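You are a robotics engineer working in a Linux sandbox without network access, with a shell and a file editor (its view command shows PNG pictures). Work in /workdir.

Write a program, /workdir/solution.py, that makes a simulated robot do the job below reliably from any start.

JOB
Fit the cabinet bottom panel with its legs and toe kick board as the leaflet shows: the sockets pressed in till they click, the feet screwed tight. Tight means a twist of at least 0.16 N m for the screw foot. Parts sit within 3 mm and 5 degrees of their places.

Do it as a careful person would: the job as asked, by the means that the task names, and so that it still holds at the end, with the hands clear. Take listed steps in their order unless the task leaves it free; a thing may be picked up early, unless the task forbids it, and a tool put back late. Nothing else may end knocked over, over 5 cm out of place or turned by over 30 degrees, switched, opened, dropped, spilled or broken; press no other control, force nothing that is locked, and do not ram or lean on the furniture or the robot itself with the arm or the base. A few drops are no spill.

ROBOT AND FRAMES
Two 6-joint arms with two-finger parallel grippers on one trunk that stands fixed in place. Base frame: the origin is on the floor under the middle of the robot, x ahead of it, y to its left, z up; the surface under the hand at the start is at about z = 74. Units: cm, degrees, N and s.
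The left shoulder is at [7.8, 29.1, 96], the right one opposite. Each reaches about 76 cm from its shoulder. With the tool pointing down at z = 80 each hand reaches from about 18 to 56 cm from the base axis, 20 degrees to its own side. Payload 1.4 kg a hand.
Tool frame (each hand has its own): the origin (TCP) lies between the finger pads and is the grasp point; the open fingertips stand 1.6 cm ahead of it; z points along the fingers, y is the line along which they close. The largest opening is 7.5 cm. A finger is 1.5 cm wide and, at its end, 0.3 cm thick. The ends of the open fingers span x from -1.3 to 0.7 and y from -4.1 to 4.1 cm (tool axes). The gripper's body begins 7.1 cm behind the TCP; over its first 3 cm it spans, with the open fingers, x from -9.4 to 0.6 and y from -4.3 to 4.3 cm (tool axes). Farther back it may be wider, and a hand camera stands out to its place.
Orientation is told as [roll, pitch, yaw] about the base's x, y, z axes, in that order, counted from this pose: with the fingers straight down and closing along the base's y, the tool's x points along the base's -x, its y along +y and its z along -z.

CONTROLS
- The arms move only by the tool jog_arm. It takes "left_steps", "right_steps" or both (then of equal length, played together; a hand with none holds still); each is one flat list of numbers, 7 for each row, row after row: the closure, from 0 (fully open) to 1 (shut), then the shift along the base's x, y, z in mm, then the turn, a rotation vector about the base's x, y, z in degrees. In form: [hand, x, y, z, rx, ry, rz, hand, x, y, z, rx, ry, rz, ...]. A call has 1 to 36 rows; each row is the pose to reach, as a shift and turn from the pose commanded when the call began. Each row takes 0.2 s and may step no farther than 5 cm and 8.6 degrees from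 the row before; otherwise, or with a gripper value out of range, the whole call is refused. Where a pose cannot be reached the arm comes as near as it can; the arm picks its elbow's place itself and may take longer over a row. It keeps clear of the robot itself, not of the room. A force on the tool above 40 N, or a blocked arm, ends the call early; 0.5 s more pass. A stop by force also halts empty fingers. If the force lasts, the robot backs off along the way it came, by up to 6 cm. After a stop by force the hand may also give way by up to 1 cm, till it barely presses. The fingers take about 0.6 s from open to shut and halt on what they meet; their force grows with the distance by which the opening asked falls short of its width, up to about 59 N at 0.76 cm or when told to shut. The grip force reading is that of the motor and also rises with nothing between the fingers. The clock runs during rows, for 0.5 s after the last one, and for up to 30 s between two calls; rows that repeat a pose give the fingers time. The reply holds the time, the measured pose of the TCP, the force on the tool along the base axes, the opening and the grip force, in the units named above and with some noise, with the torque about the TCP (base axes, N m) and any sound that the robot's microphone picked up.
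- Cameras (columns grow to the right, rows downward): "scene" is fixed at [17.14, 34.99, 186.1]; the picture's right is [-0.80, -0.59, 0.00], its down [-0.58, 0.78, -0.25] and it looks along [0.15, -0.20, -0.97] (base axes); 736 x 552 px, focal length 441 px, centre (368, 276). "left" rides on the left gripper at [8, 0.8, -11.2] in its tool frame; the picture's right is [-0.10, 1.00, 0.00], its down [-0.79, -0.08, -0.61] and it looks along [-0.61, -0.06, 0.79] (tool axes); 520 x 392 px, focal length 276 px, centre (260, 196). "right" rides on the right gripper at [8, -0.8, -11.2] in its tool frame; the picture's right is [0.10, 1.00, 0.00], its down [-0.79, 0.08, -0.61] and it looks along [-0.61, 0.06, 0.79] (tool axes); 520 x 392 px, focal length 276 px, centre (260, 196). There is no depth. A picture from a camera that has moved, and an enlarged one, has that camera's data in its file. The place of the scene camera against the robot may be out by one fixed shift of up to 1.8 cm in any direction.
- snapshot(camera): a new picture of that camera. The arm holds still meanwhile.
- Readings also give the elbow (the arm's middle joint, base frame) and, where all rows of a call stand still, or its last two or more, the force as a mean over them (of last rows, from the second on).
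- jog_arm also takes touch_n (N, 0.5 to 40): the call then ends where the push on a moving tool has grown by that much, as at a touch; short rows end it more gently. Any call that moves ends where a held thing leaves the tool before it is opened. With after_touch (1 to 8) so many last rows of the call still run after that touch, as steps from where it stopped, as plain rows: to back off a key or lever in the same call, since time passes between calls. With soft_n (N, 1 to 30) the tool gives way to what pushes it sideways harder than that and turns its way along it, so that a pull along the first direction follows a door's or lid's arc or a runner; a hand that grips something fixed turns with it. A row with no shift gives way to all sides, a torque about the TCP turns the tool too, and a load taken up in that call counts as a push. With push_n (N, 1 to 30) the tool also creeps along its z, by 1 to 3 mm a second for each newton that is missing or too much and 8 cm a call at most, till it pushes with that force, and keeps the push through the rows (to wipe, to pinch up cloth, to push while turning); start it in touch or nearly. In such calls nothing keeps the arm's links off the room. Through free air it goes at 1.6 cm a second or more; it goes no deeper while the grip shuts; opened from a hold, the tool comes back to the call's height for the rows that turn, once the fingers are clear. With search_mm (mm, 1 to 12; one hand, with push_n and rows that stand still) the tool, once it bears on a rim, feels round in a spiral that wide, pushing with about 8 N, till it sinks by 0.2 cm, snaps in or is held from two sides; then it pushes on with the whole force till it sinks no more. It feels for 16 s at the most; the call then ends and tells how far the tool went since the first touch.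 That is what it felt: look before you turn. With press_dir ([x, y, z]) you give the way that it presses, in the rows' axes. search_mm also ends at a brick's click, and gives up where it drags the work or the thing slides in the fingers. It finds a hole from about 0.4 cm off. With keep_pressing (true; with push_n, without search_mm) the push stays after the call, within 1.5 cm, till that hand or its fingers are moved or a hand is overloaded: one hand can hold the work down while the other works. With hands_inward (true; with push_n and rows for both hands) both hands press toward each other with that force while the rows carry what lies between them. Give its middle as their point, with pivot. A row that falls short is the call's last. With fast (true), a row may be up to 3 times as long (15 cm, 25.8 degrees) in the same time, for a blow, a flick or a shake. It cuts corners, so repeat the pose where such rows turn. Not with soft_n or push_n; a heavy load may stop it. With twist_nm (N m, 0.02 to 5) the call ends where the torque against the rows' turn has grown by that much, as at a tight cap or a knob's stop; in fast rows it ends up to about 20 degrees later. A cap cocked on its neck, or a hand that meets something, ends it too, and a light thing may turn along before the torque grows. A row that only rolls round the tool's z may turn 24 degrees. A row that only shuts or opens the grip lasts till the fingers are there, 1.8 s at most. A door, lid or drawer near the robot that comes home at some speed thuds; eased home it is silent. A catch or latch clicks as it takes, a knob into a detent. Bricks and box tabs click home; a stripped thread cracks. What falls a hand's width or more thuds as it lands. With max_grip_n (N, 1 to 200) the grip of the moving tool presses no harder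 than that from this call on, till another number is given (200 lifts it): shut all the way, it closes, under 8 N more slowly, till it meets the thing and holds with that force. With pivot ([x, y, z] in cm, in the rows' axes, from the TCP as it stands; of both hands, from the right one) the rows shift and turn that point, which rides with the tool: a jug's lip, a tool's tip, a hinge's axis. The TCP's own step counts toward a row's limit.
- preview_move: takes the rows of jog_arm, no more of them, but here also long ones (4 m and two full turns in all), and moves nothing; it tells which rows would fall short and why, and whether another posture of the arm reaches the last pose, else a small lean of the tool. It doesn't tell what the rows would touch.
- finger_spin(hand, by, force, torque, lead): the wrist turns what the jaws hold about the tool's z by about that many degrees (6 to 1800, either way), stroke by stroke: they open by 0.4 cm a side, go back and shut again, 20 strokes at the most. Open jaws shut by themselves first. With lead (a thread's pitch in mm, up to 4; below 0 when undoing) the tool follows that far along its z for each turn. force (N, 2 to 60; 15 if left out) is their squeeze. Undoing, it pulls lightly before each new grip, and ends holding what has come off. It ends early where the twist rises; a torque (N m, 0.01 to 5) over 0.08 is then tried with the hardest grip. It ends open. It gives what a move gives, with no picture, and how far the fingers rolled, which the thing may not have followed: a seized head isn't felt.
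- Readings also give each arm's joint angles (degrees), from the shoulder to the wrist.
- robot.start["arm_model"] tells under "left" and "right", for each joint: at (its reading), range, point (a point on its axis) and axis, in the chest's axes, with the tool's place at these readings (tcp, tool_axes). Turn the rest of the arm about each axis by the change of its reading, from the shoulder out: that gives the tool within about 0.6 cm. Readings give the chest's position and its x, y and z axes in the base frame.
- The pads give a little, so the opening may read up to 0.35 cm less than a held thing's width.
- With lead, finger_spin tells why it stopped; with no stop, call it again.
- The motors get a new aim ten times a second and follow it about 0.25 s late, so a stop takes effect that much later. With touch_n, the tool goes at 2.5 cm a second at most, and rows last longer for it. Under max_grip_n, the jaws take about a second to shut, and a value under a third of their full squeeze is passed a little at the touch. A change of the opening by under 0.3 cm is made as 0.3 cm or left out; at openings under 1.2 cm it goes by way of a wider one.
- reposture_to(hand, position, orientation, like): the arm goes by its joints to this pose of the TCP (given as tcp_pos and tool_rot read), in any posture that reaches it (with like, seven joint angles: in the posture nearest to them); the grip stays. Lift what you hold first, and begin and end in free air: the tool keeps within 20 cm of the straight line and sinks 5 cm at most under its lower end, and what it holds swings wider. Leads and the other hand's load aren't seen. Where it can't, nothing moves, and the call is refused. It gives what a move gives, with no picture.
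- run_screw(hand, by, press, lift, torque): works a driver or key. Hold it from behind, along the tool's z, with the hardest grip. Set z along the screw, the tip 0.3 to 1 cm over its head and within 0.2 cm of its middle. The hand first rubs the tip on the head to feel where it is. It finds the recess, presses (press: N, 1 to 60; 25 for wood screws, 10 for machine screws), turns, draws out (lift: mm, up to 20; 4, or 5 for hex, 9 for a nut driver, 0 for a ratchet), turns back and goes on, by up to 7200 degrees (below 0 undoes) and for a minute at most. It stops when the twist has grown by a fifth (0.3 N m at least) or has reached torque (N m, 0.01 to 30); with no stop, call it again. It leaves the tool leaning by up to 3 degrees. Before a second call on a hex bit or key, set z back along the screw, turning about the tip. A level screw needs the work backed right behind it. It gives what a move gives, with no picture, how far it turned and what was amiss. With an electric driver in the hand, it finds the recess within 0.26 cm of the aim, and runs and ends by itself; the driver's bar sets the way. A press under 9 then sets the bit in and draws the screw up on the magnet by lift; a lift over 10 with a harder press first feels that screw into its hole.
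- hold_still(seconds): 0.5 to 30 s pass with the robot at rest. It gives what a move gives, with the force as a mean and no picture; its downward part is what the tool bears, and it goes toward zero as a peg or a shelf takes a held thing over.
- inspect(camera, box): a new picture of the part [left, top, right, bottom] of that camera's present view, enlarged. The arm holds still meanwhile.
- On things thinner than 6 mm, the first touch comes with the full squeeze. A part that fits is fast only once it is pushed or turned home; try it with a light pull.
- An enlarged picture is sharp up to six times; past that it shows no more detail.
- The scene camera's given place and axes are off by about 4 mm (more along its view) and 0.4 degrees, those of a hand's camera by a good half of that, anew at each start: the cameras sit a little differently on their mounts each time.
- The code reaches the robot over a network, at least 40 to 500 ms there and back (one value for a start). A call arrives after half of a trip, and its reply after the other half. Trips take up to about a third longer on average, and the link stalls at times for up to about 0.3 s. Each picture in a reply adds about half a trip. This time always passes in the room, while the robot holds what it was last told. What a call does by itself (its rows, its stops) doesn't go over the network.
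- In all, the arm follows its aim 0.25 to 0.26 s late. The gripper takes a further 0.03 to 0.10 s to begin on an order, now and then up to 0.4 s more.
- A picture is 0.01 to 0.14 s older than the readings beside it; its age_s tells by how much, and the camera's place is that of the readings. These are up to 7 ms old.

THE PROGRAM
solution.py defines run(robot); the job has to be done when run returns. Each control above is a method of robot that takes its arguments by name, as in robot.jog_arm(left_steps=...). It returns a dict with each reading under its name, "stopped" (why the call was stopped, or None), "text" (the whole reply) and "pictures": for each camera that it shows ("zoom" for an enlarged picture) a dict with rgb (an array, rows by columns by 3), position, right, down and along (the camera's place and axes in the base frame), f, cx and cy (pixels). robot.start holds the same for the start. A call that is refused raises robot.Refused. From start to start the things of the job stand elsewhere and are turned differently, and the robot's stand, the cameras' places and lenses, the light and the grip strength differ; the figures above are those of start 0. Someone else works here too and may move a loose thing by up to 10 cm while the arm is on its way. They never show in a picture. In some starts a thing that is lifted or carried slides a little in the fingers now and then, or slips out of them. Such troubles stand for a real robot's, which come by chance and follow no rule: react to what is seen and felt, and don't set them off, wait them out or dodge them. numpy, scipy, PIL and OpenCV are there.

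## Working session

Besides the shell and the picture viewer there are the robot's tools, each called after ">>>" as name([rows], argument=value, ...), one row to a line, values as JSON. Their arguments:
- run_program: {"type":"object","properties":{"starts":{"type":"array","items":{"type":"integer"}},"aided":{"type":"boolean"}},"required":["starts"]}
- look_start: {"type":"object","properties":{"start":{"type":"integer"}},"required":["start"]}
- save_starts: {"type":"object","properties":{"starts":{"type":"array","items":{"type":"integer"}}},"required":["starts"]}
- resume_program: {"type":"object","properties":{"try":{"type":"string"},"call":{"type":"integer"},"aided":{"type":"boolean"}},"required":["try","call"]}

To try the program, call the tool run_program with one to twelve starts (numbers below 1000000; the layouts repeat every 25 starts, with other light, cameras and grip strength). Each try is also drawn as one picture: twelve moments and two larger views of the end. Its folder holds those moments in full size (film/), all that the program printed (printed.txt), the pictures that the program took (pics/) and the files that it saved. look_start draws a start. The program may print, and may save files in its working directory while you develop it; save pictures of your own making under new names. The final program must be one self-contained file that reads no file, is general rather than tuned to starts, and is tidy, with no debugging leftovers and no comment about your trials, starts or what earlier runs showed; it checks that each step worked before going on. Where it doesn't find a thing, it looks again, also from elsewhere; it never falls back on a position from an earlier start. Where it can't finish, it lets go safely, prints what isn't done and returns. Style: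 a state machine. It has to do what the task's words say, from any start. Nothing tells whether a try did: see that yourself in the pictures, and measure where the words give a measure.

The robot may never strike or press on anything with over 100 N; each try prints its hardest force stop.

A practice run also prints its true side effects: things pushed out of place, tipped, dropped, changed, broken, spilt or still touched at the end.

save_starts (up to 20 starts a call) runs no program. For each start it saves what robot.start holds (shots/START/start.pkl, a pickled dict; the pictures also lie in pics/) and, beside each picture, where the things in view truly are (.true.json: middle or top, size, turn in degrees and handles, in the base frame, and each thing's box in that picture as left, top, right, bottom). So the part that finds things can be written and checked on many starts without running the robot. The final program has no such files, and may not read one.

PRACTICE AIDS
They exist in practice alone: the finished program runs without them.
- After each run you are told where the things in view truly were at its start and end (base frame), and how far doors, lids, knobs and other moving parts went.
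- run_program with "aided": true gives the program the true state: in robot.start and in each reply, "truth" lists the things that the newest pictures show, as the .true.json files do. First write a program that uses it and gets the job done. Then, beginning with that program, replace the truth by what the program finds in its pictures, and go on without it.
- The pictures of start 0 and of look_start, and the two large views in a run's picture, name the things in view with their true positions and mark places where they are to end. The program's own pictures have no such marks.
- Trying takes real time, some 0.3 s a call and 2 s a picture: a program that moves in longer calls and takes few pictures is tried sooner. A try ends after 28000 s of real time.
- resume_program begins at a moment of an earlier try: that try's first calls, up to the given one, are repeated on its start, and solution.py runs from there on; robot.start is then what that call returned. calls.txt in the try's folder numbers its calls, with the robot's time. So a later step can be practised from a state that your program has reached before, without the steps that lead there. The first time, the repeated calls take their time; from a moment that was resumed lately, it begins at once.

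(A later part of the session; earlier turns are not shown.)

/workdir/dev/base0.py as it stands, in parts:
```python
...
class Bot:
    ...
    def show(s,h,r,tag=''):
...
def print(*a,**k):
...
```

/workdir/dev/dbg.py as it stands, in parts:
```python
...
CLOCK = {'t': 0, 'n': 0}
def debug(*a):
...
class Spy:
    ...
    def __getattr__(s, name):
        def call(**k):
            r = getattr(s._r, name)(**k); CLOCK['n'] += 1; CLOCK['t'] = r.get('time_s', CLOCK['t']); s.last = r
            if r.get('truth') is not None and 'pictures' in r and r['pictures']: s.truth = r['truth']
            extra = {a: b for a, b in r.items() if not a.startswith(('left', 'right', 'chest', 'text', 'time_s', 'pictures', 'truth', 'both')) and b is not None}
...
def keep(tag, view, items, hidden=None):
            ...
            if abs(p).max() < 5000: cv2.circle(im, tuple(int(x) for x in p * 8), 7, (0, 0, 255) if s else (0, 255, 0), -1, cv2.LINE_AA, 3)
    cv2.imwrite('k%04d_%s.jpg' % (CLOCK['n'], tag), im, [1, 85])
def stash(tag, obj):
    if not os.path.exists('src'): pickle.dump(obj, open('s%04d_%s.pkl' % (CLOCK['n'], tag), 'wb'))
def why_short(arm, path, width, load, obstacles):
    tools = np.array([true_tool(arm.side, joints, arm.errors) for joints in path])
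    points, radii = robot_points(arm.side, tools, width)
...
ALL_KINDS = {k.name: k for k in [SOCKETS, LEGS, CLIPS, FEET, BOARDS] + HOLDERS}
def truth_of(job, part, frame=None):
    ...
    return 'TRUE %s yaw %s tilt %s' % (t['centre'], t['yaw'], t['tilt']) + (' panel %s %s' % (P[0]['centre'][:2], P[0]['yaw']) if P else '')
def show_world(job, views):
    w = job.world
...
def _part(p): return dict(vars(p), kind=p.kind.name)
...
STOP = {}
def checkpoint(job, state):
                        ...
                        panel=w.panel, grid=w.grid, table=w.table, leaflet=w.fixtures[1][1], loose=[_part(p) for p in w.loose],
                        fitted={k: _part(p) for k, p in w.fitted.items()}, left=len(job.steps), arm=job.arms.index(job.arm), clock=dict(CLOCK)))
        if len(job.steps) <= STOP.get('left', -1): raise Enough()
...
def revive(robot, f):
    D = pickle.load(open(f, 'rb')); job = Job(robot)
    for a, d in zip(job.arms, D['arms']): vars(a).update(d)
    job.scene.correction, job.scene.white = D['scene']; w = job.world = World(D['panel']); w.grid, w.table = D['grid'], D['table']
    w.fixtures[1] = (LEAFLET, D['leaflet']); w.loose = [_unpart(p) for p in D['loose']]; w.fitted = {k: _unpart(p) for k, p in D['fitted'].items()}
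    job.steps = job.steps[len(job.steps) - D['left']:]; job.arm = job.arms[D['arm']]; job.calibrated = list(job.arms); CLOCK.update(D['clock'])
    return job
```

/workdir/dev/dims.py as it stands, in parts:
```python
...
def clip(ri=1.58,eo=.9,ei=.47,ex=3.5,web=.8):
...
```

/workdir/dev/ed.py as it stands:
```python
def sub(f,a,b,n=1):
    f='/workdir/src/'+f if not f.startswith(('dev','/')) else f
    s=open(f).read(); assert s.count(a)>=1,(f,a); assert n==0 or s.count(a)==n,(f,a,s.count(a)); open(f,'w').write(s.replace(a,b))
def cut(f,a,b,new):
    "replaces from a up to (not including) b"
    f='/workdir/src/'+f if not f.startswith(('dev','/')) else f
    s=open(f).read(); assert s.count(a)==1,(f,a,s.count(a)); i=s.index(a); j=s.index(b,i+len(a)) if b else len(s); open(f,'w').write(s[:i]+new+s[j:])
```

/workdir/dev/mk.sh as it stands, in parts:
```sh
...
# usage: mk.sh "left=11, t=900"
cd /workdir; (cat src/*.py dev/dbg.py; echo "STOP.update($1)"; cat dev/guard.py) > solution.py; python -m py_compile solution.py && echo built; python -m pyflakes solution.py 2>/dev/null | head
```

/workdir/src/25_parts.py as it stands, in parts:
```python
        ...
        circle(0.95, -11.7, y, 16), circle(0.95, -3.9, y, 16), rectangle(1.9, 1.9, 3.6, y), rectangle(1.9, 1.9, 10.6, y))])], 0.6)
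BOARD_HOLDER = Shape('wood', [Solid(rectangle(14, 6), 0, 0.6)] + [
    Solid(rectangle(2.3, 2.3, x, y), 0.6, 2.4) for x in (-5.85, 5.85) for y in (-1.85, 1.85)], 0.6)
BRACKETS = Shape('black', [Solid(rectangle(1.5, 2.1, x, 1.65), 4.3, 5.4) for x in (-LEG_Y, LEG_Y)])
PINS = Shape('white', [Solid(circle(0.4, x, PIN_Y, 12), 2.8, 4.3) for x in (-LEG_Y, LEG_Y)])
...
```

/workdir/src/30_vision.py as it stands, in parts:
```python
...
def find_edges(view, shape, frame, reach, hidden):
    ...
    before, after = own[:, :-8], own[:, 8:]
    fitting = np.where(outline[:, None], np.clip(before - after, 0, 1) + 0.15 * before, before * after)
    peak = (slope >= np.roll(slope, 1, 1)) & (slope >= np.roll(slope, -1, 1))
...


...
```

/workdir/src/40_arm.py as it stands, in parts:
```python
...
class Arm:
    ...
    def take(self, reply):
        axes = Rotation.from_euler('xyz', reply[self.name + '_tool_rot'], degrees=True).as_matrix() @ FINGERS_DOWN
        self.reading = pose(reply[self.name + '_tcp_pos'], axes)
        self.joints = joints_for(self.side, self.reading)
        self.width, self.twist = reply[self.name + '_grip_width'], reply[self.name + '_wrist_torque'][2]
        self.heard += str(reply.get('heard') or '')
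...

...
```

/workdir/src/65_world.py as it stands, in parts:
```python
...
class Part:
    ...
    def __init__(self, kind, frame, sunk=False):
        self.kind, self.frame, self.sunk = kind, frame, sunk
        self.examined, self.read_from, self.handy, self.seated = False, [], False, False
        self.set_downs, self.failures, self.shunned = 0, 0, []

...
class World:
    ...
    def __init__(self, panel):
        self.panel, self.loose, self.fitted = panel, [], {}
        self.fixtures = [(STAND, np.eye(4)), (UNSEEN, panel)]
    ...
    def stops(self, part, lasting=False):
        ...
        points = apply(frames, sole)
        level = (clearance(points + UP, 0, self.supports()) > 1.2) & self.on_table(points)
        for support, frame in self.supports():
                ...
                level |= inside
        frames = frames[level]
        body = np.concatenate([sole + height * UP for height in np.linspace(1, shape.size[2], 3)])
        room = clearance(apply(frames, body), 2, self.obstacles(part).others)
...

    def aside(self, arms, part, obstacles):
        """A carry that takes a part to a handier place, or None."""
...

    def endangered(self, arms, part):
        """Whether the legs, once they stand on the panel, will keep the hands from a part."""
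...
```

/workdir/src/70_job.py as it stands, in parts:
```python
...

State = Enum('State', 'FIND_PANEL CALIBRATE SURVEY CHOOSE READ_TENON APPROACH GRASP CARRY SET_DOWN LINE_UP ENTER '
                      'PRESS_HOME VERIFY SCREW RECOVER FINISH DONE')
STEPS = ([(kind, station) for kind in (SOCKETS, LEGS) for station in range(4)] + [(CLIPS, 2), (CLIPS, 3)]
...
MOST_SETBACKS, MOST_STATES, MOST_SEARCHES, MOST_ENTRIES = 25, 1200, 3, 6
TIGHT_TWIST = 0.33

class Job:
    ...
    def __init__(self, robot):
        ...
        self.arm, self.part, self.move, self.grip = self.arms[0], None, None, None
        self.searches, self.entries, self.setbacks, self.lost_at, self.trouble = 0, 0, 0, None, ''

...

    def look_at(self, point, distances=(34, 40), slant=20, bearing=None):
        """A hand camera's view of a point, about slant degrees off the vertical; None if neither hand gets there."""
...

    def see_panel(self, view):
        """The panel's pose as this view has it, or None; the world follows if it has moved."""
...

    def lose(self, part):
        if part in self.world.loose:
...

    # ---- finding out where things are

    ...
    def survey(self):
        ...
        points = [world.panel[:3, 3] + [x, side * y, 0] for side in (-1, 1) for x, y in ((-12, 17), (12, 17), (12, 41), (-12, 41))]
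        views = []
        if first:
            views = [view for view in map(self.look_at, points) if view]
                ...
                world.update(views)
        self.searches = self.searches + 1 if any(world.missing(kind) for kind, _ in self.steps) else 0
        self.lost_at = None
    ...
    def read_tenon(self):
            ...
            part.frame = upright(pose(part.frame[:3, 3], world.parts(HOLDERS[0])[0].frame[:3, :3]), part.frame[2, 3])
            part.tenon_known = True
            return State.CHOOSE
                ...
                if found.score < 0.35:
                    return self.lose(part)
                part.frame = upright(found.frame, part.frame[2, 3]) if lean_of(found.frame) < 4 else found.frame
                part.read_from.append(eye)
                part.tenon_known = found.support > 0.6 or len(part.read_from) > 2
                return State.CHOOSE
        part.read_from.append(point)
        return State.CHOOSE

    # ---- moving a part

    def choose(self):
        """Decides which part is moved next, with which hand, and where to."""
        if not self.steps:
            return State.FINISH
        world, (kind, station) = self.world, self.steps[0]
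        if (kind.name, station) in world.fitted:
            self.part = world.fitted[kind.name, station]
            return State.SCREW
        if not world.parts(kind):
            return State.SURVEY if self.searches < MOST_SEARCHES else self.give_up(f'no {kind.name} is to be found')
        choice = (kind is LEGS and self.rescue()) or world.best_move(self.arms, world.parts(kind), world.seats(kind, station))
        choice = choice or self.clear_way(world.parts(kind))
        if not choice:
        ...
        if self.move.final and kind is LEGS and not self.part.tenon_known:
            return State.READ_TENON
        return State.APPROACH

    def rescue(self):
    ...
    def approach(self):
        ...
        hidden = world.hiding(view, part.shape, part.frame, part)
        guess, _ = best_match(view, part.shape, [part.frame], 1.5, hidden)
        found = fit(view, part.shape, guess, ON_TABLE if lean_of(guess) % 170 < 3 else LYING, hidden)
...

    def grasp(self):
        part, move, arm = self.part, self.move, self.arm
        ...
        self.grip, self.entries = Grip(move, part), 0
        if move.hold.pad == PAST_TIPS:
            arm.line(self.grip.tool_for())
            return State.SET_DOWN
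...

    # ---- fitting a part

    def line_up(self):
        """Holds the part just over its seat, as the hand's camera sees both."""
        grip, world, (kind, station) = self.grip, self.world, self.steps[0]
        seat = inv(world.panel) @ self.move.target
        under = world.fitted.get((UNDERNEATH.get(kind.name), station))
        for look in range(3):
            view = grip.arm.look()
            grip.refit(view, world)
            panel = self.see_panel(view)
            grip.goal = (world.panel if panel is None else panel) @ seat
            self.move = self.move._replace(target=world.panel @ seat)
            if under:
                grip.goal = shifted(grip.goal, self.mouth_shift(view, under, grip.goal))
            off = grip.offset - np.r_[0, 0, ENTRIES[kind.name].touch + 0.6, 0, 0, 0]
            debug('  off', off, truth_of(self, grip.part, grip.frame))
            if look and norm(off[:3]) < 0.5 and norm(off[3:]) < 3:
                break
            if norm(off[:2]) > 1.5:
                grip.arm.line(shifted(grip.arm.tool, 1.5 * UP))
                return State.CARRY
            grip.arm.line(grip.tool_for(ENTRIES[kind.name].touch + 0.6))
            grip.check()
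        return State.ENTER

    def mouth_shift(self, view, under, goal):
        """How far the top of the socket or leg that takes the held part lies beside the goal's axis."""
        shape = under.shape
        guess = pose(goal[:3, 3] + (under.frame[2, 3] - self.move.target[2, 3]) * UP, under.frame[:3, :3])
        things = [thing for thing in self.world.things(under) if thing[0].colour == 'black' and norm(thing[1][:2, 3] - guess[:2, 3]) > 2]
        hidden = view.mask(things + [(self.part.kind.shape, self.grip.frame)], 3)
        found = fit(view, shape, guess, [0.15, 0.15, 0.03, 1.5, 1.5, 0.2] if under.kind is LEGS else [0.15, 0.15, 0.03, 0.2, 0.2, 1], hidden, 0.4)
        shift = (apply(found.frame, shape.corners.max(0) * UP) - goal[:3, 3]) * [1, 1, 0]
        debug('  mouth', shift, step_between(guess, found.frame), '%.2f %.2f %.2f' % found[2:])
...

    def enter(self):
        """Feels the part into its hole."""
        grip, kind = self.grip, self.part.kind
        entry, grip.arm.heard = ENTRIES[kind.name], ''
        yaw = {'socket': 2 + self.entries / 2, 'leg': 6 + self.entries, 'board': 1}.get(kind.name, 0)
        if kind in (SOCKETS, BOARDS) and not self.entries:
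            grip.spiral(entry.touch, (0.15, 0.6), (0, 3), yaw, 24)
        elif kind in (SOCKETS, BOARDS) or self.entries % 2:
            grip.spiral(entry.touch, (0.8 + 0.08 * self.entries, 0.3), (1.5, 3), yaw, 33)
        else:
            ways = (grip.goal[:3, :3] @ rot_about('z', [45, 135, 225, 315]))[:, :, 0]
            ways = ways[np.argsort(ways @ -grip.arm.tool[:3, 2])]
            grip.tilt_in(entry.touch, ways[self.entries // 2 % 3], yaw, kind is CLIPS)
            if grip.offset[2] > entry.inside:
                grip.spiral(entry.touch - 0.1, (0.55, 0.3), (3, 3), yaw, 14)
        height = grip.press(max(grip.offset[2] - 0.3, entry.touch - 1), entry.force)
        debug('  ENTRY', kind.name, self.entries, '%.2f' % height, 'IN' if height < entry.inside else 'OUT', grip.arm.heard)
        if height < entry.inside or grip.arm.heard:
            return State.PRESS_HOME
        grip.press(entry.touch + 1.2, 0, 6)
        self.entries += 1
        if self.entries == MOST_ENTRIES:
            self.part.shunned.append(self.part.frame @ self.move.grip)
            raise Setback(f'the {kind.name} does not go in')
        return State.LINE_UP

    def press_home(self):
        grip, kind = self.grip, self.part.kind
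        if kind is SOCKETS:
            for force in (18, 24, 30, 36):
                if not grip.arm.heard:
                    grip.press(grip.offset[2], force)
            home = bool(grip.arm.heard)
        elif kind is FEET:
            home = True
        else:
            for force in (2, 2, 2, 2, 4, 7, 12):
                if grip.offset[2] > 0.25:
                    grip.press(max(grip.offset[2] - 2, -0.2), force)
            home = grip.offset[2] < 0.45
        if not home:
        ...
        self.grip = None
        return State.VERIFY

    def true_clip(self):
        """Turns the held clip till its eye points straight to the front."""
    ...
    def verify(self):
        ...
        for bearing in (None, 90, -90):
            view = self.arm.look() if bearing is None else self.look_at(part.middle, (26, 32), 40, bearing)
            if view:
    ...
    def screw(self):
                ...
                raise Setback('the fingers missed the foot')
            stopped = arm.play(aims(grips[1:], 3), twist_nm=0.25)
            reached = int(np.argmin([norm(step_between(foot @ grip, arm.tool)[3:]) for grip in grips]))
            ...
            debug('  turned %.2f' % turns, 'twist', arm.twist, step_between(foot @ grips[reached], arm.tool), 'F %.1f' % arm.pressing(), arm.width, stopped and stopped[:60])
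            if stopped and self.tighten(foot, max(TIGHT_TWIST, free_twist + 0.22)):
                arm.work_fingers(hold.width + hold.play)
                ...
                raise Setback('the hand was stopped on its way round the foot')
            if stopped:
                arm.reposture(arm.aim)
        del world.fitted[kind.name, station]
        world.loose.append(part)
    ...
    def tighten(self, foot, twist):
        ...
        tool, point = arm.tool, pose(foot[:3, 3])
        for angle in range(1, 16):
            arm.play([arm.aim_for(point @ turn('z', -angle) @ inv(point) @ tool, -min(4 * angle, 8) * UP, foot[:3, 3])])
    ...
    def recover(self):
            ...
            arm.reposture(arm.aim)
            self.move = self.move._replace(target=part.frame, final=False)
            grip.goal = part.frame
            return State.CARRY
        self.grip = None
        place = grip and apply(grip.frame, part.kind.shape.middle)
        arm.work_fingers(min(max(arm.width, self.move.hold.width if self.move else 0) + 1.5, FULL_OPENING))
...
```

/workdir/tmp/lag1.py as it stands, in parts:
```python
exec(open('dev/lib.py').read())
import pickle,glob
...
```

View /workdir/tmp/m.jpg

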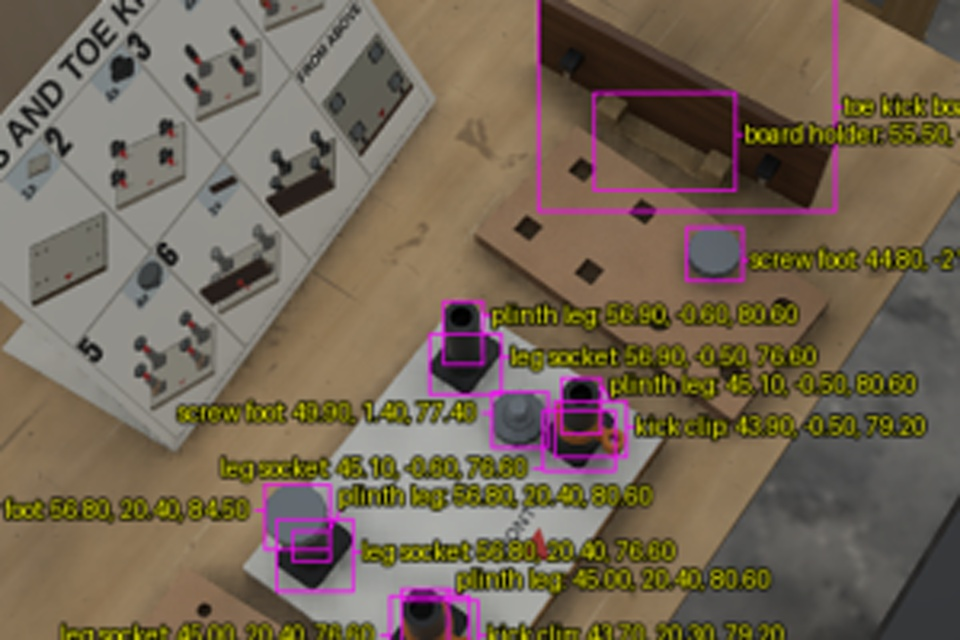

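```bash
cd /workdir && python - <<'E'
exec(open('dev/ed.py').read())
f='25_parts.py'
cut(f,"BOARD_HOLDER = ","BRACKETS = ","LUMP = Shape('wood', [Solid(circle(7.5, sides=12), 0, 2.4)], 5)\n")
sub('30_vision.py',"np.clip(before - after, 0, 1) + 0.15 * before","np.clip(before - after, 0, 1) + 0.24 * before")
f='65_world.py'
sub(f,"self.panel, self.loose, self.fitted = panel, [], {}","self.panel, self.loose, self.fitted, self.lumps = panel, [], {}, []")
sub(f,"level = (clearance(points + UP, 0, self.supports()) > 1.2)","level = (clearance(points + UP, 0, self.supports() + self.lumps) > 1.2)")
sub(f,"""        frames = frames[level]
        body =""","""        frames = frames[level & (clearance(points + UP, 0, self.lumps) > 0)]
        body =""")
cut(f,"    def aside(self","    def endangered",'''    def aside(self, arms, part, obstacles, held=None):
        """A carry that takes a part to a handier place, or None."""
        stops = [stop for stop in self.stops(part, lasting=True) if norm(stop[:2, 3] - part.frame[:2, 3]) > 8]
        for slides in (None, []) if stops else ():
            move = choose_move(arms, part, stops, [], obstacles, slides=slides, held=held)
            if move:
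                return move._replace(final=False)
        return None

''')
f='70_job.py'
sub(f,"""State = Enum('State', 'FIND_PANEL CALIBRATE SURVEY CHOOSE READ_TENON APPROACH GRASP CARRY SET_DOWN LINE_UP ENTER '
                      'PRESS_HOME VERIFY SCREW RECOVER FINISH DONE')""","""State = Enum('State', 'FIND_PANEL CALIBRATE SURVEY CHOOSE READ_TENON MEASURE_BOARD APPROACH GRASP CARRY SET_DOWN '
                      'LINE_UP ENTER PRESS_HOME VERIFY VERIFY_BOARD SCREW RECOVER FINISH DONE')""")
sub(f,"TIGHT_TWIST = 0.33","TIGHT_TWIST = 0.4")
sub(f,"self.lost_at, self.trouble = 0, 0, 0, None, ''","self.trouble = 0, 0, 0, ''\n        self.lost_at, self.views = None, []")
cut(f,"    def look_at(self","    def see_panel",'''    def look_at(self, point, distances=(34, 40), slant=20, bearing=None, across=np.zeros(3)):
        """A hand camera's view of a point, about slant degrees off the vertical; None if neither hand gets there.

        bearing: the side from which to look.  across: a direction that is to lie along the picture's width.
        """
        for arm in sorted(self.calibrated, key=lambda arm: -arm.side * point[1] - 10 * (arm is self.arm)):
            tools = viewpoints(arm, point, distances, self.obstacles(), TABLE_Z + 16)
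            if len(tools):
                cameras, joints = tools @ camera_in_tool(arm.side), arm.joints_near(tools)
                rays = cameras[:, :3, 3] - point
                wanted = UP if bearing is None else (rot_about('z', bearing) @ rot_about('y', slant))[:, 2]
                costs = (np.maximum(np.degrees(np.arccos(0.9999 * unit(rays) @ wanted)), slant * (bearing is None)) - norm(rays) / 2
                         + abs(joints - arm.joints).max(1) / 5 + abs(joints[:, 5]) / 8 - 200 * abs(cameras[:, :3, 0] @ across))
                self.use(arm)
                arm.open_to(FULL_OPENING)
                travel(arm, tools[costs.argmin()], self.obstacles())
                return arm.look()
        return None

    def scene_view(self, point):
        """The scene camera's enlarged view round a point, with the arms marked as hiding things."""
        view = self.scene.zoom(point, 44)
        for arm in self.arms:
            arm.mark_in(view)
        return view

''')
cut(f,"    def lose(self","    # ---- finding out",'''    def see_board(self, guess):
        """The board's pose near its seat, as the scene camera has it against the panel; None if it doesn't show."""
        view = self.scene_view(self.world.panel[:3, 3] + 4 * UP)
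        if self.see_panel(view) is None:
            return None
        hidden = self.world.hiding(view, BOARD, guess, self.part)
        start, _ = best_match(view, BOARD, [guess @ pose([along, 0, 0]) for along in np.arange(-4, 4.1, 0.5)], 0.7, hidden)
        found = fit(view, BOARD, start, [1, 0.5, 0.03, 0.2, 0.2, 1.5], hidden, 0.7, guess[:3, :3])
        debug('  board', step_between(guess, found.frame), '%.2f %.2f %.2f' % found[2:], 'info %.0f' % (guess[:3, 0] @ found.information[:3, :3] @ guess[:3, 0]), step_between(self.world.seats(BOARDS, 2)[0], found.frame), truth_all(self))
        keep('board', view, [(BOARD, found.frame), (PANEL, self.world.panel)], hidden)
        return found.frame if found.support > 0.5 and found.score > 0.4 else None

    def lose(self, part, view=None):
        if part in self.world.loose:
            self.world.loose.remove(part)
        self.lost_at, self.views = part.middle, [view] if view else []
        return State.SURVEY

''')
cut(f,"        views = []\n        if first:","        self.searches = self.searches + 1 if",'''        views, self.views = self.views, []
        if first:
            views = [view for view in map(self.look_at, points) if view]
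            for arm in self.arms:
                self.park(arm)
            views.append(self.scene.look())
            world.find_table(views)
            world.find_leaflet(views[-1])
            world.update(views)
        start = world.panel[:3, 3] if self.lost_at is None else self.lost_at
        points += [start] * 2 + [world.panel[:3, 3] + [x, y, 0] for x, y in ((-18, 0), (17, 0), (0, 28), (0, -28), (0, 54), (0, -54))]
        for count, point in enumerate(sorted(points, key=lambda point: norm(point - start))):
            if not any(world.missing(kind) for kind, _ in self.steps):
                break
            view = self.look_at(point, (26, 32), 25 + 8 * self.searches, 100 * self.searches + 180 * count + 90)
            if view:
                views = views[-5:] + [view]
                self.see_panel(view)
                if len(views) > 1:
                    world.update(views)
''')
sub(f,"tenon_known","examined",0)
sub(f,"                    return self.lose(part)\n                part.frame = upright","                    return self.lose(part, view)\n                part.frame = upright")
sub(f,'''    # ---- moving a part
''','''    def measure_board(self):
        """Finds the board's ends and the side with the brackets, from above."""
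        part, world, tries = self.part, self.world, len(self.part.read_from)
        bearing = yaw_of(part.frame) + 180 * tries + 90 if tries else None
        view = self.look_at(part.middle + 4 * UP, (28, 33, 38), 12 * bool(tries), bearing, part.frame[:3, 0]) or self.scene_view(part.middle)
        hidden = world.hiding(view, BOARD, part.frame, part)
        guess, _ = best_match(view, BOARD, turned(BOARD, part.frame, range(-6, 7, 2)), 6, hidden)
        found = fit(view, BOARD, guess, [1, 1, 0.5, 0.2, 0.2, 8], hidden, 0.8)
        debug('  measure', step_between(part.frame, found.frame), '%.2f %.2f %.2f' % found[2:], apply(found.frame, BOARD.middle), truth_of(self, part))
        keep('measure', view, [(BOARD, found.frame)], hidden)
        if found.score < 0.4 or found.support < 0.4:
            return self.lose(part, view)
        part.frame = upright(found.frame, max(found.frame[2, 3], TABLE_Z))
        part.frame, plain = world.facing([view], part)
        debug('  yaw %.1f' % yaw_of(part.frame))
        part.read_from.append(view.eye)
        part.examined = (plain > 0.5 and found.cover > 0.85) or tries > 1
        if part.examined and not part.set_downs:
            world.lumps.append((LUMP, upright(part.frame, TABLE_Z)))
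        return State.CHOOSE

    # ---- moving a part
''')
sub(f,'''            return State.READ_TENON
        return State.APPROACH
''','''            return State.READ_TENON
        return State.MEASURE_BOARD if self.part.kind is BOARDS and not self.part.examined else State.APPROACH
''')
cut(f,"        guess, _ = best_match(view, part.shape, [part.frame], 1.5, hidden)","    def grasp(self",'''        guess, _ = best_match(view, part.shape, [before], 1.5, hidden)
        if part.kind is BOARDS:
            guess = before @ pose([0, (inv(before) @ guess)[1, 3], 0])
            found = fit(view, BOARD, guess, [0.1, 1, 0.02, 0.5, 0.1, 4], hidden, 0.5, before[:3, :3])
        else:
            found = fit(view, part.shape, guess, ON_TABLE if lean_of(guess) % 170 < 3 else LYING, hidden)
        found = found._replace(frame=found.frame if part.kind.period else without_spin(found.frame, before))
        moved = step_between(before, found.frame)
        debug('  seen', moved, '%.2f %.2f %.2f' % found[2:], truth_of(self, part))
        keep('pick', view, [(part.shape, found.frame)], hidden)
        if found.cover > 0.2 and (found.score < 0.4 or found.support < 0.35):
            return self.lose(part, view)
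        part.frame = found.frame
        if norm(part.middle - apply(before, part.kind.shape.middle)) > 1.2 or norm(moved[3:]) > (3 if part.kind is BOARDS else 12):
            part.examined, part.read_from = False, []
            return State.CHOOSE
        return State.GRASP

''')
cut(f,"        if move.hold.pad == PAST_TIPS:\n            arm.line","    # ---- fitting a part",'''        if part.seated:
            part.seated = False
            return State.PRESS_HOME
        if move.hold.pad == PAST_TIPS:
            arm.line(self.grip.tool_for())
            return State.SET_DOWN
        arm.line(shifted(tool, LIFT * UP))
        self.grip.check()
        debug('  lifted', step_between(shifted(tool, LIFT * UP), arm.tool), 'F %.1f' % arm.pressing())
        if arm.pressing() < -3:
            raise Setback(f'the {part.kind.name} does not come free')
        part.sunk = False
        self.grip.refit(arm.look(), self.world)
        return State.CARRY

    def redirect(self, direct):
        """Gives the held part a new goal: its seat (if direct), a stop, or else the place that it came from."""
        grip, part, world, (kind, station) = self.grip, self.part, self.world, self.steps[0]
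        held = self.move._replace(grip=inv(grip.held))
        if part.kind is kind:
            _, move = world.best_move(self.arms, [part], world.seats(kind, station), held, direct) or (part, None)
        else:
            move = world.aside(self.arms, part, world.obstacles(part), held)
        self.move = move or held._replace(target=part.frame, final=False)
        grip.goal = self.move.target
        debug('  replanned', self.move.final, grip.goal[:3, 3])

    def carry(self):
        """Takes the part over its goal, or to a stop if it has slid so that the hand can't work there."""
        grip, arm = self.grip, self.grip.arm
        rise = self.part.kind.rise if self.move.final else LIFT
        tools, slid = grip.tool_for()[None], step_between(self.move.grip, inv(grip.held))
        if (norm(slid[:3]) > 0.7 or norm(slid[3:]) > 8) and np.isinf(
                posture_costs(arm, tools, rise) + crowding_costs(arm, tools, [grip.hold], rise, self.obstacles())):
            self.redirect(direct=not self.part.failures)
            rise = self.part.kind.rise if self.move.final else LIFT
        spare = [more for more in (2, 1.3, 0.6) if joint_margin(arm.joints_near(grip.tool_for(rise + more))) > 12]
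        travel(arm, grip.tool_for(rise + max(spare, default=0)), self.obstacles(), grip.load)
        grip.check()
        debug('  arrived', step_between(grip.tool_for(rise + max(spare, default=0)), arm.tool), spare[:1], arm.joints)
        return State.LINE_UP if self.move.final else State.SET_DOWN

    def set_down(self):
        grip, part, world = self.grip, self.part, self.world
        if grip.hold.pad != PAST_TIPS:
            grip.refit(grip.arm.look(), world)
            grip.arm.line(grip.tool_for(0.7))
            if grip.press(-0.1, 2, 5, (0, 0)) > 0.5 and len(world.lumps) < 5 and grip.goal is not part.frame:
                world.lumps.append((LUMP, pose(apply(grip.goal, part.kind.shape.middle) * [1, 1, 0] + TABLE_Z * UP)))
                grip.arm.line(shifted(grip.arm.tool, LIFT * UP))
                self.redirect(direct=False)
                return State.CARRY
        grip.let_go()
        self.grip = None
        part.frame, part.sunk, part.examined, part.read_from, part.shunned = grip.goal, False, False, [], []
        part.set_downs += 1
        view = self.arm.look()
        score, _ = world.evidence([view], part.shape, part.frame, part)
        debug('  put %.2f' % score, part.middle, truth_of(self, part))
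        keep('put', view, [(part.shape, part.frame)])
        return State.CHOOSE if score > 0.5 or part.kind is BOARDS else self.lose(part, view)

''')
cut(f,"    def line_up(self","    def mouth_shift",'''    def line_up(self):
        """Holds the part just over its seat, as a camera sees both."""
        grip, world, (kind, station) = self.grip, self.world, self.steps[0]
        seat, hover = inv(world.panel) @ self.move.target, grip.entry.touch + (1.0 if kind is BOARDS else 0.6)
        under = world.fitted.get((UNDERNEATH.get(kind.name), station))
        grip.arm.settle()
        for look in range(3):
            view = grip.arm.look()
            grip.refit(view, world)
            panel = self.follow_board() if kind is BOARDS else self.see_panel(view)
            grip.goal = (world.panel if panel is None else panel) @ seat
            self.move = self.move._replace(target=world.panel @ seat)
            if under:
                grip.goal = shifted(grip.goal, self.mouth_shift(view, under, grip.goal))
            off = grip.offset - np.r_[hover * UP, 0, 0, 0]
            debug('  off', off, truth_of(self, grip.part, grip.frame))
            if look and norm(off[:3]) < 0.5 and norm(off[3:]) < 3:
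                break
            if norm(off[:2]) > 1.5 and off[2] < 1.5:
                grip.arm.line(shifted(grip.arm.tool, 1.5 * UP))
                return State.CARRY
            grip.arm.line(*[grip.tool_for(hover + up) for up in (0.6 * off[2], 0)[int(off[2] < 1):]])
            grip.check()
        return State.ENTER

    def follow_board(self):
        """Takes from the scene camera how the board lies in the fingers, since the hand's camera sees neither end."""
        frame = self.see_board(self.grip.frame)
        if frame is not None:
            self.grip.held = inv(self.arm.tool) @ frame

''')
cut(f,"    def enter(self","    def true_clip",'''    def enter(self):
        """Feels the part into its hole."""
        grip, kind, entry = self.grip, self.part.kind, self.grip.entry
        yaw = {'socket': 2 + self.entries / 2, 'leg': 6 + self.entries, 'board': 0.5}.get(kind.name, 0)
        ways, grip.arm.heard = grip.dips(self.obstacles()), ''
        way = ways[self.entries // 2 % len(ways)]
        if grip.feel_rim(way):
            if kind is SOCKETS and not self.entries:
                grip.spiral((0.15, 0.6), (0, 3), yaw, 24)
            elif kind is SOCKETS or self.entries % 2:
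                grip.spiral((0.8 + 0.08 * self.entries, 0.3), (1.5, 3), yaw, 33)
            else:
                grip.tilt_in(way, yaw)
                if grip.offset[2] > entry.inside:
                    grip.spiral((0.55, 0.3), (3, 3), yaw, 14)
        if norm(grip.offset[:2]) < 1.0:
            grip.press(max(grip.offset[2] - 0.3, entry.touch - 1), entry.force)
        inside = grip.offset[2] < entry.inside and norm(grip.offset[:2]) < 0.9 and (kind is not FEET or grip.offset[2] > 0.7)
        debug('  ENTRY', kind.name, self.entries, '%.2f' % grip.offset[2], 'IN' if inside else 'OUT', grip.arm.heard)
        return State.PRESS_HOME if inside or (kind is SOCKETS and grip.arm.heard) else self.draw_back('does not go in')

    def draw_back(self, trouble):
        """Lifts the part off its hole for another try."""
        self.grip.press(self.grip.entry.touch + 1.3, 0, 8)
        self.entries += 1
        if self.entries >= MOST_ENTRIES:
            raise Setback(f'the {self.part.kind.name} {trouble}')
        return State.LINE_UP

    def press_home(self):
        grip, kind = self.grip, self.part.kind
        if kind is SOCKETS:
            for force in (18, 23, 27, 31, 35):
                if grip.arm.aim_known and not grip.arm.heard:
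                    grip.press(grip.offset[2], force)
            if not grip.arm.heard:
                return self.draw_back('does not click')
        elif kind is not FEET:
            for force in (2, 2, 2, 2, 4, 7, 12):
                if grip.offset[2] > 0.25:
                    grip.press(max(grip.offset[2] - 2, -0.2), force)
            if grip.offset[2] > 0.45:
                return self.draw_back('does not go home')
        if kind is CLIPS:
            self.true_clip()
        elif kind is BOARDS:
            self.true_board()
        grip.let_go()
        self.grip = None
        return State.VERIFY_BOARD if kind is BOARDS else State.VERIFY

    def true_board(self):
        """Swings the held board on its clips till its ends are flush with the panel."""
        grip, height, place = self.grip, self.grip.offset[2], self.grip.offset[:2]
        for _ in range(5):
            frame = self.see_board(grip.frame)
            error = 0 if frame is None else (inv(self.world.seats(BOARDS, 2)[0]) @ frame)[0, 3]
            if abs(error) < 0.07:
                return
            place = place - np.clip(error, -0.6, 0.6) * grip.goal[:2, 0]
            grip.press(height, 0.3, 2, place)

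''')
sub(f,"self.look_at(part.middle, (26, 32), 40, bearing)","self.look_at(part.middle, (26, 32), 45, bearing)")
sub(f,'''        return self.lose(part)

    def screw(self):''','''        return self.lose(part)

    def verify_board(self):
        """Looks, with the hands clear, whether the board stands on its seat."""
        part, world = self.part, self.world
        for arm in self.arms:
            self.park(arm)
        part.frame = world.seats(BOARDS, 2)[0]
        frame = self.see_board(part.frame)
        if frame is None:
            return self.lose(part)
        error = step_between(world.seats(BOARDS, 2)[0], frame)
        if norm(error[:2]) < 0.2 and abs(error[5]) < 1:
            world.loose.remove(part)
            world.fitted['board', 2] = part
            self.steps.pop(0)
            return State.CHOOSE
        part.frame, part.examined, part.seated = frame, True, abs(error[:3] @ frame[:3, 1]) < 0.3 and abs(error[5]) < 1
        self.setbacks += 1
        return State.CHOOSE if self.setbacks < MOST_SETBACKS else self.give_up('the board does not stay in its place')

    def screw(self):''')
sub(f,"free_twist + 0.22","free_twist + 0.28")
sub(f,"for angle in range(1, 16):","for angle in range(1, 22):")
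sub(f,"""            if stopped:
                arm.reposture(arm.aim)
        del""","""            arm.settle()
        del""")
sub(f,"""            self.move = self.move._replace(target=part.frame, final=False)
            grip.goal = part.frame
            return State.CARRY
        self.grip = None
""","""            self.redirect(direct=False)
            return State.CARRY
        self.grip, arm.weight = None, 0.0
""")
sub(f,"""                return State.VERIFY
        return self.lose(part) if part in""","""                return State.VERIFY_BOARD if part.kind is BOARDS else State.VERIFY
        return self.lose(part) if part in""")
f='dev/dbg.py'
sub(f,"def show_world(",'''def truth_all(job):
    T = getattr(job.robot, 'truth', None) or []
    return 'TRUE ' + ' '.join('%s %s %s' % (t['name'][-5:], t['centre'], t['yaw']) for t in T if t['name'] in ('kick clip', 'toe kick board', 'cabinet bottom panel'))
def show_world(''')
sub(f,"    cv2.imwrite('k%04d_%s.jpg' % (CLOCK['n'], tag), im, [1, 85])\n","""    cv2.imwrite('k%04d_%s.jpg' % (CLOCK['n'], tag), im, [1, 85])
    if tag in STOP.get('views', ()):
        names = {id(v): n for n, v in globals().items() if isinstance(v, Shape)}; names.update({id(k.sunk): k.name + ' sunk' for k in ALL_KINDS.values()})
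        stash('V' + tag, dict(frame=view.frame, focal=view.focal, centre=view.centre, white=view.white, rgb=view.rgb.astype('uint8'), hidden=np.packbits(view.hidden), mask=np.packbits(hidden), items=[(names.get(id(s)), T) for s, T in items], truth=CLOCK.get('truth')))
""")
sub(f,"s.truth = r['truth']","s.truth = CLOCK['truth'] = r['truth']")
sub(f,"fitted={k: _part(p) for k, p in w.fitted.items()}, left=len(job.steps),","fitted={k: _part(p) for k, p in w.fitted.items()}, left=len(job.steps), lumps=[T for _, T in w.lumps], steps=[(k.name, s) for k, s in job.steps],")
sub(f,"job.steps = job.steps[len(job.steps) - D['left']:];","w.lumps = [(LUMP, T) for T in D.get('lumps', [])]; job.steps = [(ALL_KINDS[k], s) for k, s in D['steps']] if 'steps' in D else job.steps[len(job.steps) - D['left']:];")
sub(f,"    for a, d in zip(job.arms, D['arms']): vars(a).update(d)\n","    for a, d in zip(job.arms, D['arms']): vars(a).update(d); a.ordered = d.get('ordered', a.aim)\n")
E
cat dev/guard.py; grep -n "missing(kind)" src/70_job.py
```

```text
def run(robot):
    import traceback, glob
    robot = Spy(robot); t0 = time.process_time()
    try:
        if STOP.get('resume'): revive(robot, STOP['resume']).run(State.CHOOSE)
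        else: Job(robot).run()
    except Enough: print('stopped early')
    except Exception: debug(traceback.format_exc()); print('EXC', traceback.format_exc()[-200:])
    debug('cpu %.0f' % (time.process_time() - t0))
168:            if not any(world.missing(kind) for kind, _ in self.steps):
176:        self.searches = self.searches + 1 if any(world.missing(kind) for kind, _ in self.steps) else 0
```

```bash
cd /workdir && python - <<'E'
exec(open('dev/ed.py').read())
sub('70_job.py',"""        if part.seated:
            part.seated = False
            return State.PRESS_HOME
""","""        seated, part.seated = part.seated, False
        if seated and move.final:
            return State.PRESS_HOME
""")
sub('70_job.py',"part.examined, part.read_from = False, []\n","part.examined, part.seated, part.read_from = False, False, []\n")
E
cat > dev/guard.py <<'E'
def _experiments():
    if STOP.get('noscrew'):
        def screw(self):
            self.steps.pop(0); return State.CHOOSE
        Job.screw = screw
    if STOP.get('steps'): STEPS[:] = [STEPS[k] for k in STOP['steps']]
    if STOP.get('again'):
        plain = Job.verify_board
        def verify_board(self):
            state = plain(self)
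            if not self.steps and STOP['again']:
                STOP['again'] -= 1; self.steps.append((BOARDS, 2)); self.world.loose.append(self.world.fitted.pop(('board', 2)))
                self.part.examined, self.part.read_from, self.part.set_downs = False, [], 1
            return state
        Job.verify_board = verify_board
def run(robot):
    import traceback, glob
    _experiments()
    robot = Spy(robot); t0 = time.process_time()
    try:
        if STOP.get('resume'): revive(robot, STOP['resume']).run(State.CHOOSE)
        else: Job(robot).run()
    except Enough: print('stopped early')
    except Exception: debug(traceback.format_exc()); print('EXC', traceback.format_exc()[-200:])
    debug('cpu %.0f' % (time.process_time() - t0))
E
cat > dev/mock.py <<'E'
# kinematic mock: mock.py STASH SEED FAILRATE
exec(open('dev/lib.py').read())
rng=np.random.default_rng(int(sys.argv[2])); RATE=float(sys.argv[3]); LOG=[]
def bad(k=1): return rng.random()<RATE*k
def debug(*a): LOG.append(' '.join(map(str,a)))
class Mock:
    class Refused(Exception): pass
    def __init__(s):
        s.T={n:linkage(sd,joints_for(sd,pose([8,55*sd,100],tool_axes(85*sd))))[0] for n,sd in(('left',1),('right',-1))}; s.w={'left':7.5,'right':7.5}; s.start=s.reply(); s.snap=False; s.tw=0.1
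    def reply(s,**k):
        d=dict(stopped=None,**k)
        for n,T in s.T.items():
            d[n+'_tcp_pos']=T[:3,3]; d[n+'_tool_rot']=Rotation.from_matrix(T[:3,:3]@FINGERS_DOWN).as_euler('xyz',degrees=True); d[n+'_grip_width']=s.w[n]; d[n+'_wrist_torque']=[0,0,getattr(s,'tw',0)]
        return d
    def jog_arm(s,**k):
        n='left' if 'left_steps' in k else 'right'; R=np.array(k[n+'_steps']).reshape(-1,7); assert len(R)<=36
        lim=3 if k.get('fast') else 1; prev=np.zeros(7)
        for r in R:
            assert norm(r[1:4]-prev[1:4])<=50*lim and norm(rotvec(rot(r[4:])@rot(prev[4:]).T))<=8.6*lim,(r,prev); prev=r
        s.T[n]=nudged(s.T[n],np.r_[R[-1,1:4]/10,R[-1,4:]]); w=7.5*(1-R[-1,0])
        if R[-1,0]==1: w=(0 if bad(.1) else s.w[n] if s.w[n]<.1 else (FEET.holds[0] if J.part in J.world.fitted.values() else J.move.hold).width-.1)
        s.w[n]=w; d=s.reply(heard='snap' if s.snap else None); s.snap=False
        if bad(.05): d['stopped']='mock stop'
        if k.get('twist_nm') and rng.random()<.3: d['stopped']='twist'; s.tw=.5
        elif R[-1,0]<1: s.tw=.1
        return d
    def reposture_to(s,hand,position,orientation,like):
        s.T[hand]=pose(position,Rotation.from_euler('xyz',orientation,degrees=True).as_matrix()@FINGERS_DOWN); return s.reply()
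    def pic(s,camera):
        C=pose([17,35,186],np.array([[-.8,-.59,0],[-.58,.78,-.25],[.15,-.2,-.97]]).T) if camera=='scene' else s.T[camera]@camera_in_tool(1 if camera=='left' else -1)
        h,w,f=(552,736,441) if camera=='scene' else (392,520,276)
        return dict(rgb=np.full((h,w,3),128,'uint8'),position=C[:3,3],right=C[:3,0],down=C[:3,1],along=C[:3,2],f=f,cx=w/2,cy=h/2)
    def snapshot(s,camera): return s.reply(pictures={camera:s.pic(camera)})
    def inspect(s,camera,box): return s.reply(pictures={'zoom':s.pic(camera)})
M=Mock()
def fit(view,shape,frame,spread,hidden=None,reach=.5,axes=None,expected=None):
    if bad(.5): return Fit(frame,np.eye(6),.1,1,.1)
    return Fit(nudged(frame,rng.normal(size=6)*np.minimum(spread,1)*(.03+bad()*.5)),100*np.eye(6),.9,1,.9)
def match(view,shape,frame,reach,hidden): return (.1 if bad(.5) else .9),np.zeros(2)
_aim=Arm.aim_for
def aim_for(self,tool,force,point):
    if force[2]<-20 and not bad(2): M.snap=True
    return _aim(self,shifted(tool,UP*.6*(force[2]<-1.9 and bad())),force*0,point)
Arm.aim_for=aim_for; Arm.order_for=lambda s,a:a
LOST=[]; _lose=Job.lose
def lose(self,part,view=None):
    if part in self.world.loose: LOST.append(part)
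    return _lose(self,part,view)
Job.lose=lose
def update(self,views):
    while LOST and not bad():
        p=LOST.pop(); self.loose.append(Part(p.kind,HOME[p.kind.name].pop(0) if p.frame[2,3]>77 and HOME[p.kind.name] else p.frame))
World.update=update
J=revive(M,sys.argv[1]); J.scene.look()
HOME={k.name:[p.frame for p in J.world.parts(k)] for k in ALL_KINDS.values()}
for a in J.arms: M.T[a.name]=linkage(a.side,a.aim)[0]; a.take(M.reply())
import traceback,collections
try: J.run(State.CHOOSE)
except Exception: print('\n'.join(LOG[-8:])); traceback.print_exc()
print(dict(collections.Counter(l.split()[1] for l in LOG if l.startswith('=='))),J.setbacks)
open('tmp/mock.log','w').write('\n'.join(LOG))
E
export OMP_NUM_THREADS=1; time python dev/mock.py runs/022_start1/s0049_J.pkl 1 0 2>&1 | tail -20
```

```text
Not done: board
Gave up: it takes too many tries
{'CHOOSE': 226, 'APPROACH': 72, 'GRASP': 72, 'CARRY': 216, 'LINE_UP': 248, 'ENTER': 116, 'PRESS_HOME': 8, 'VERIFY': 14, 'READ_TENON': 12, 'RECOVER': 18, 'SET_DOWN': 57, 'SCREW': 4, 'MEASURE_BOARD': 138, 'DONE': 1} 18
real	2m46.811s
user	2m41.564s
sys	0m5.072s
```

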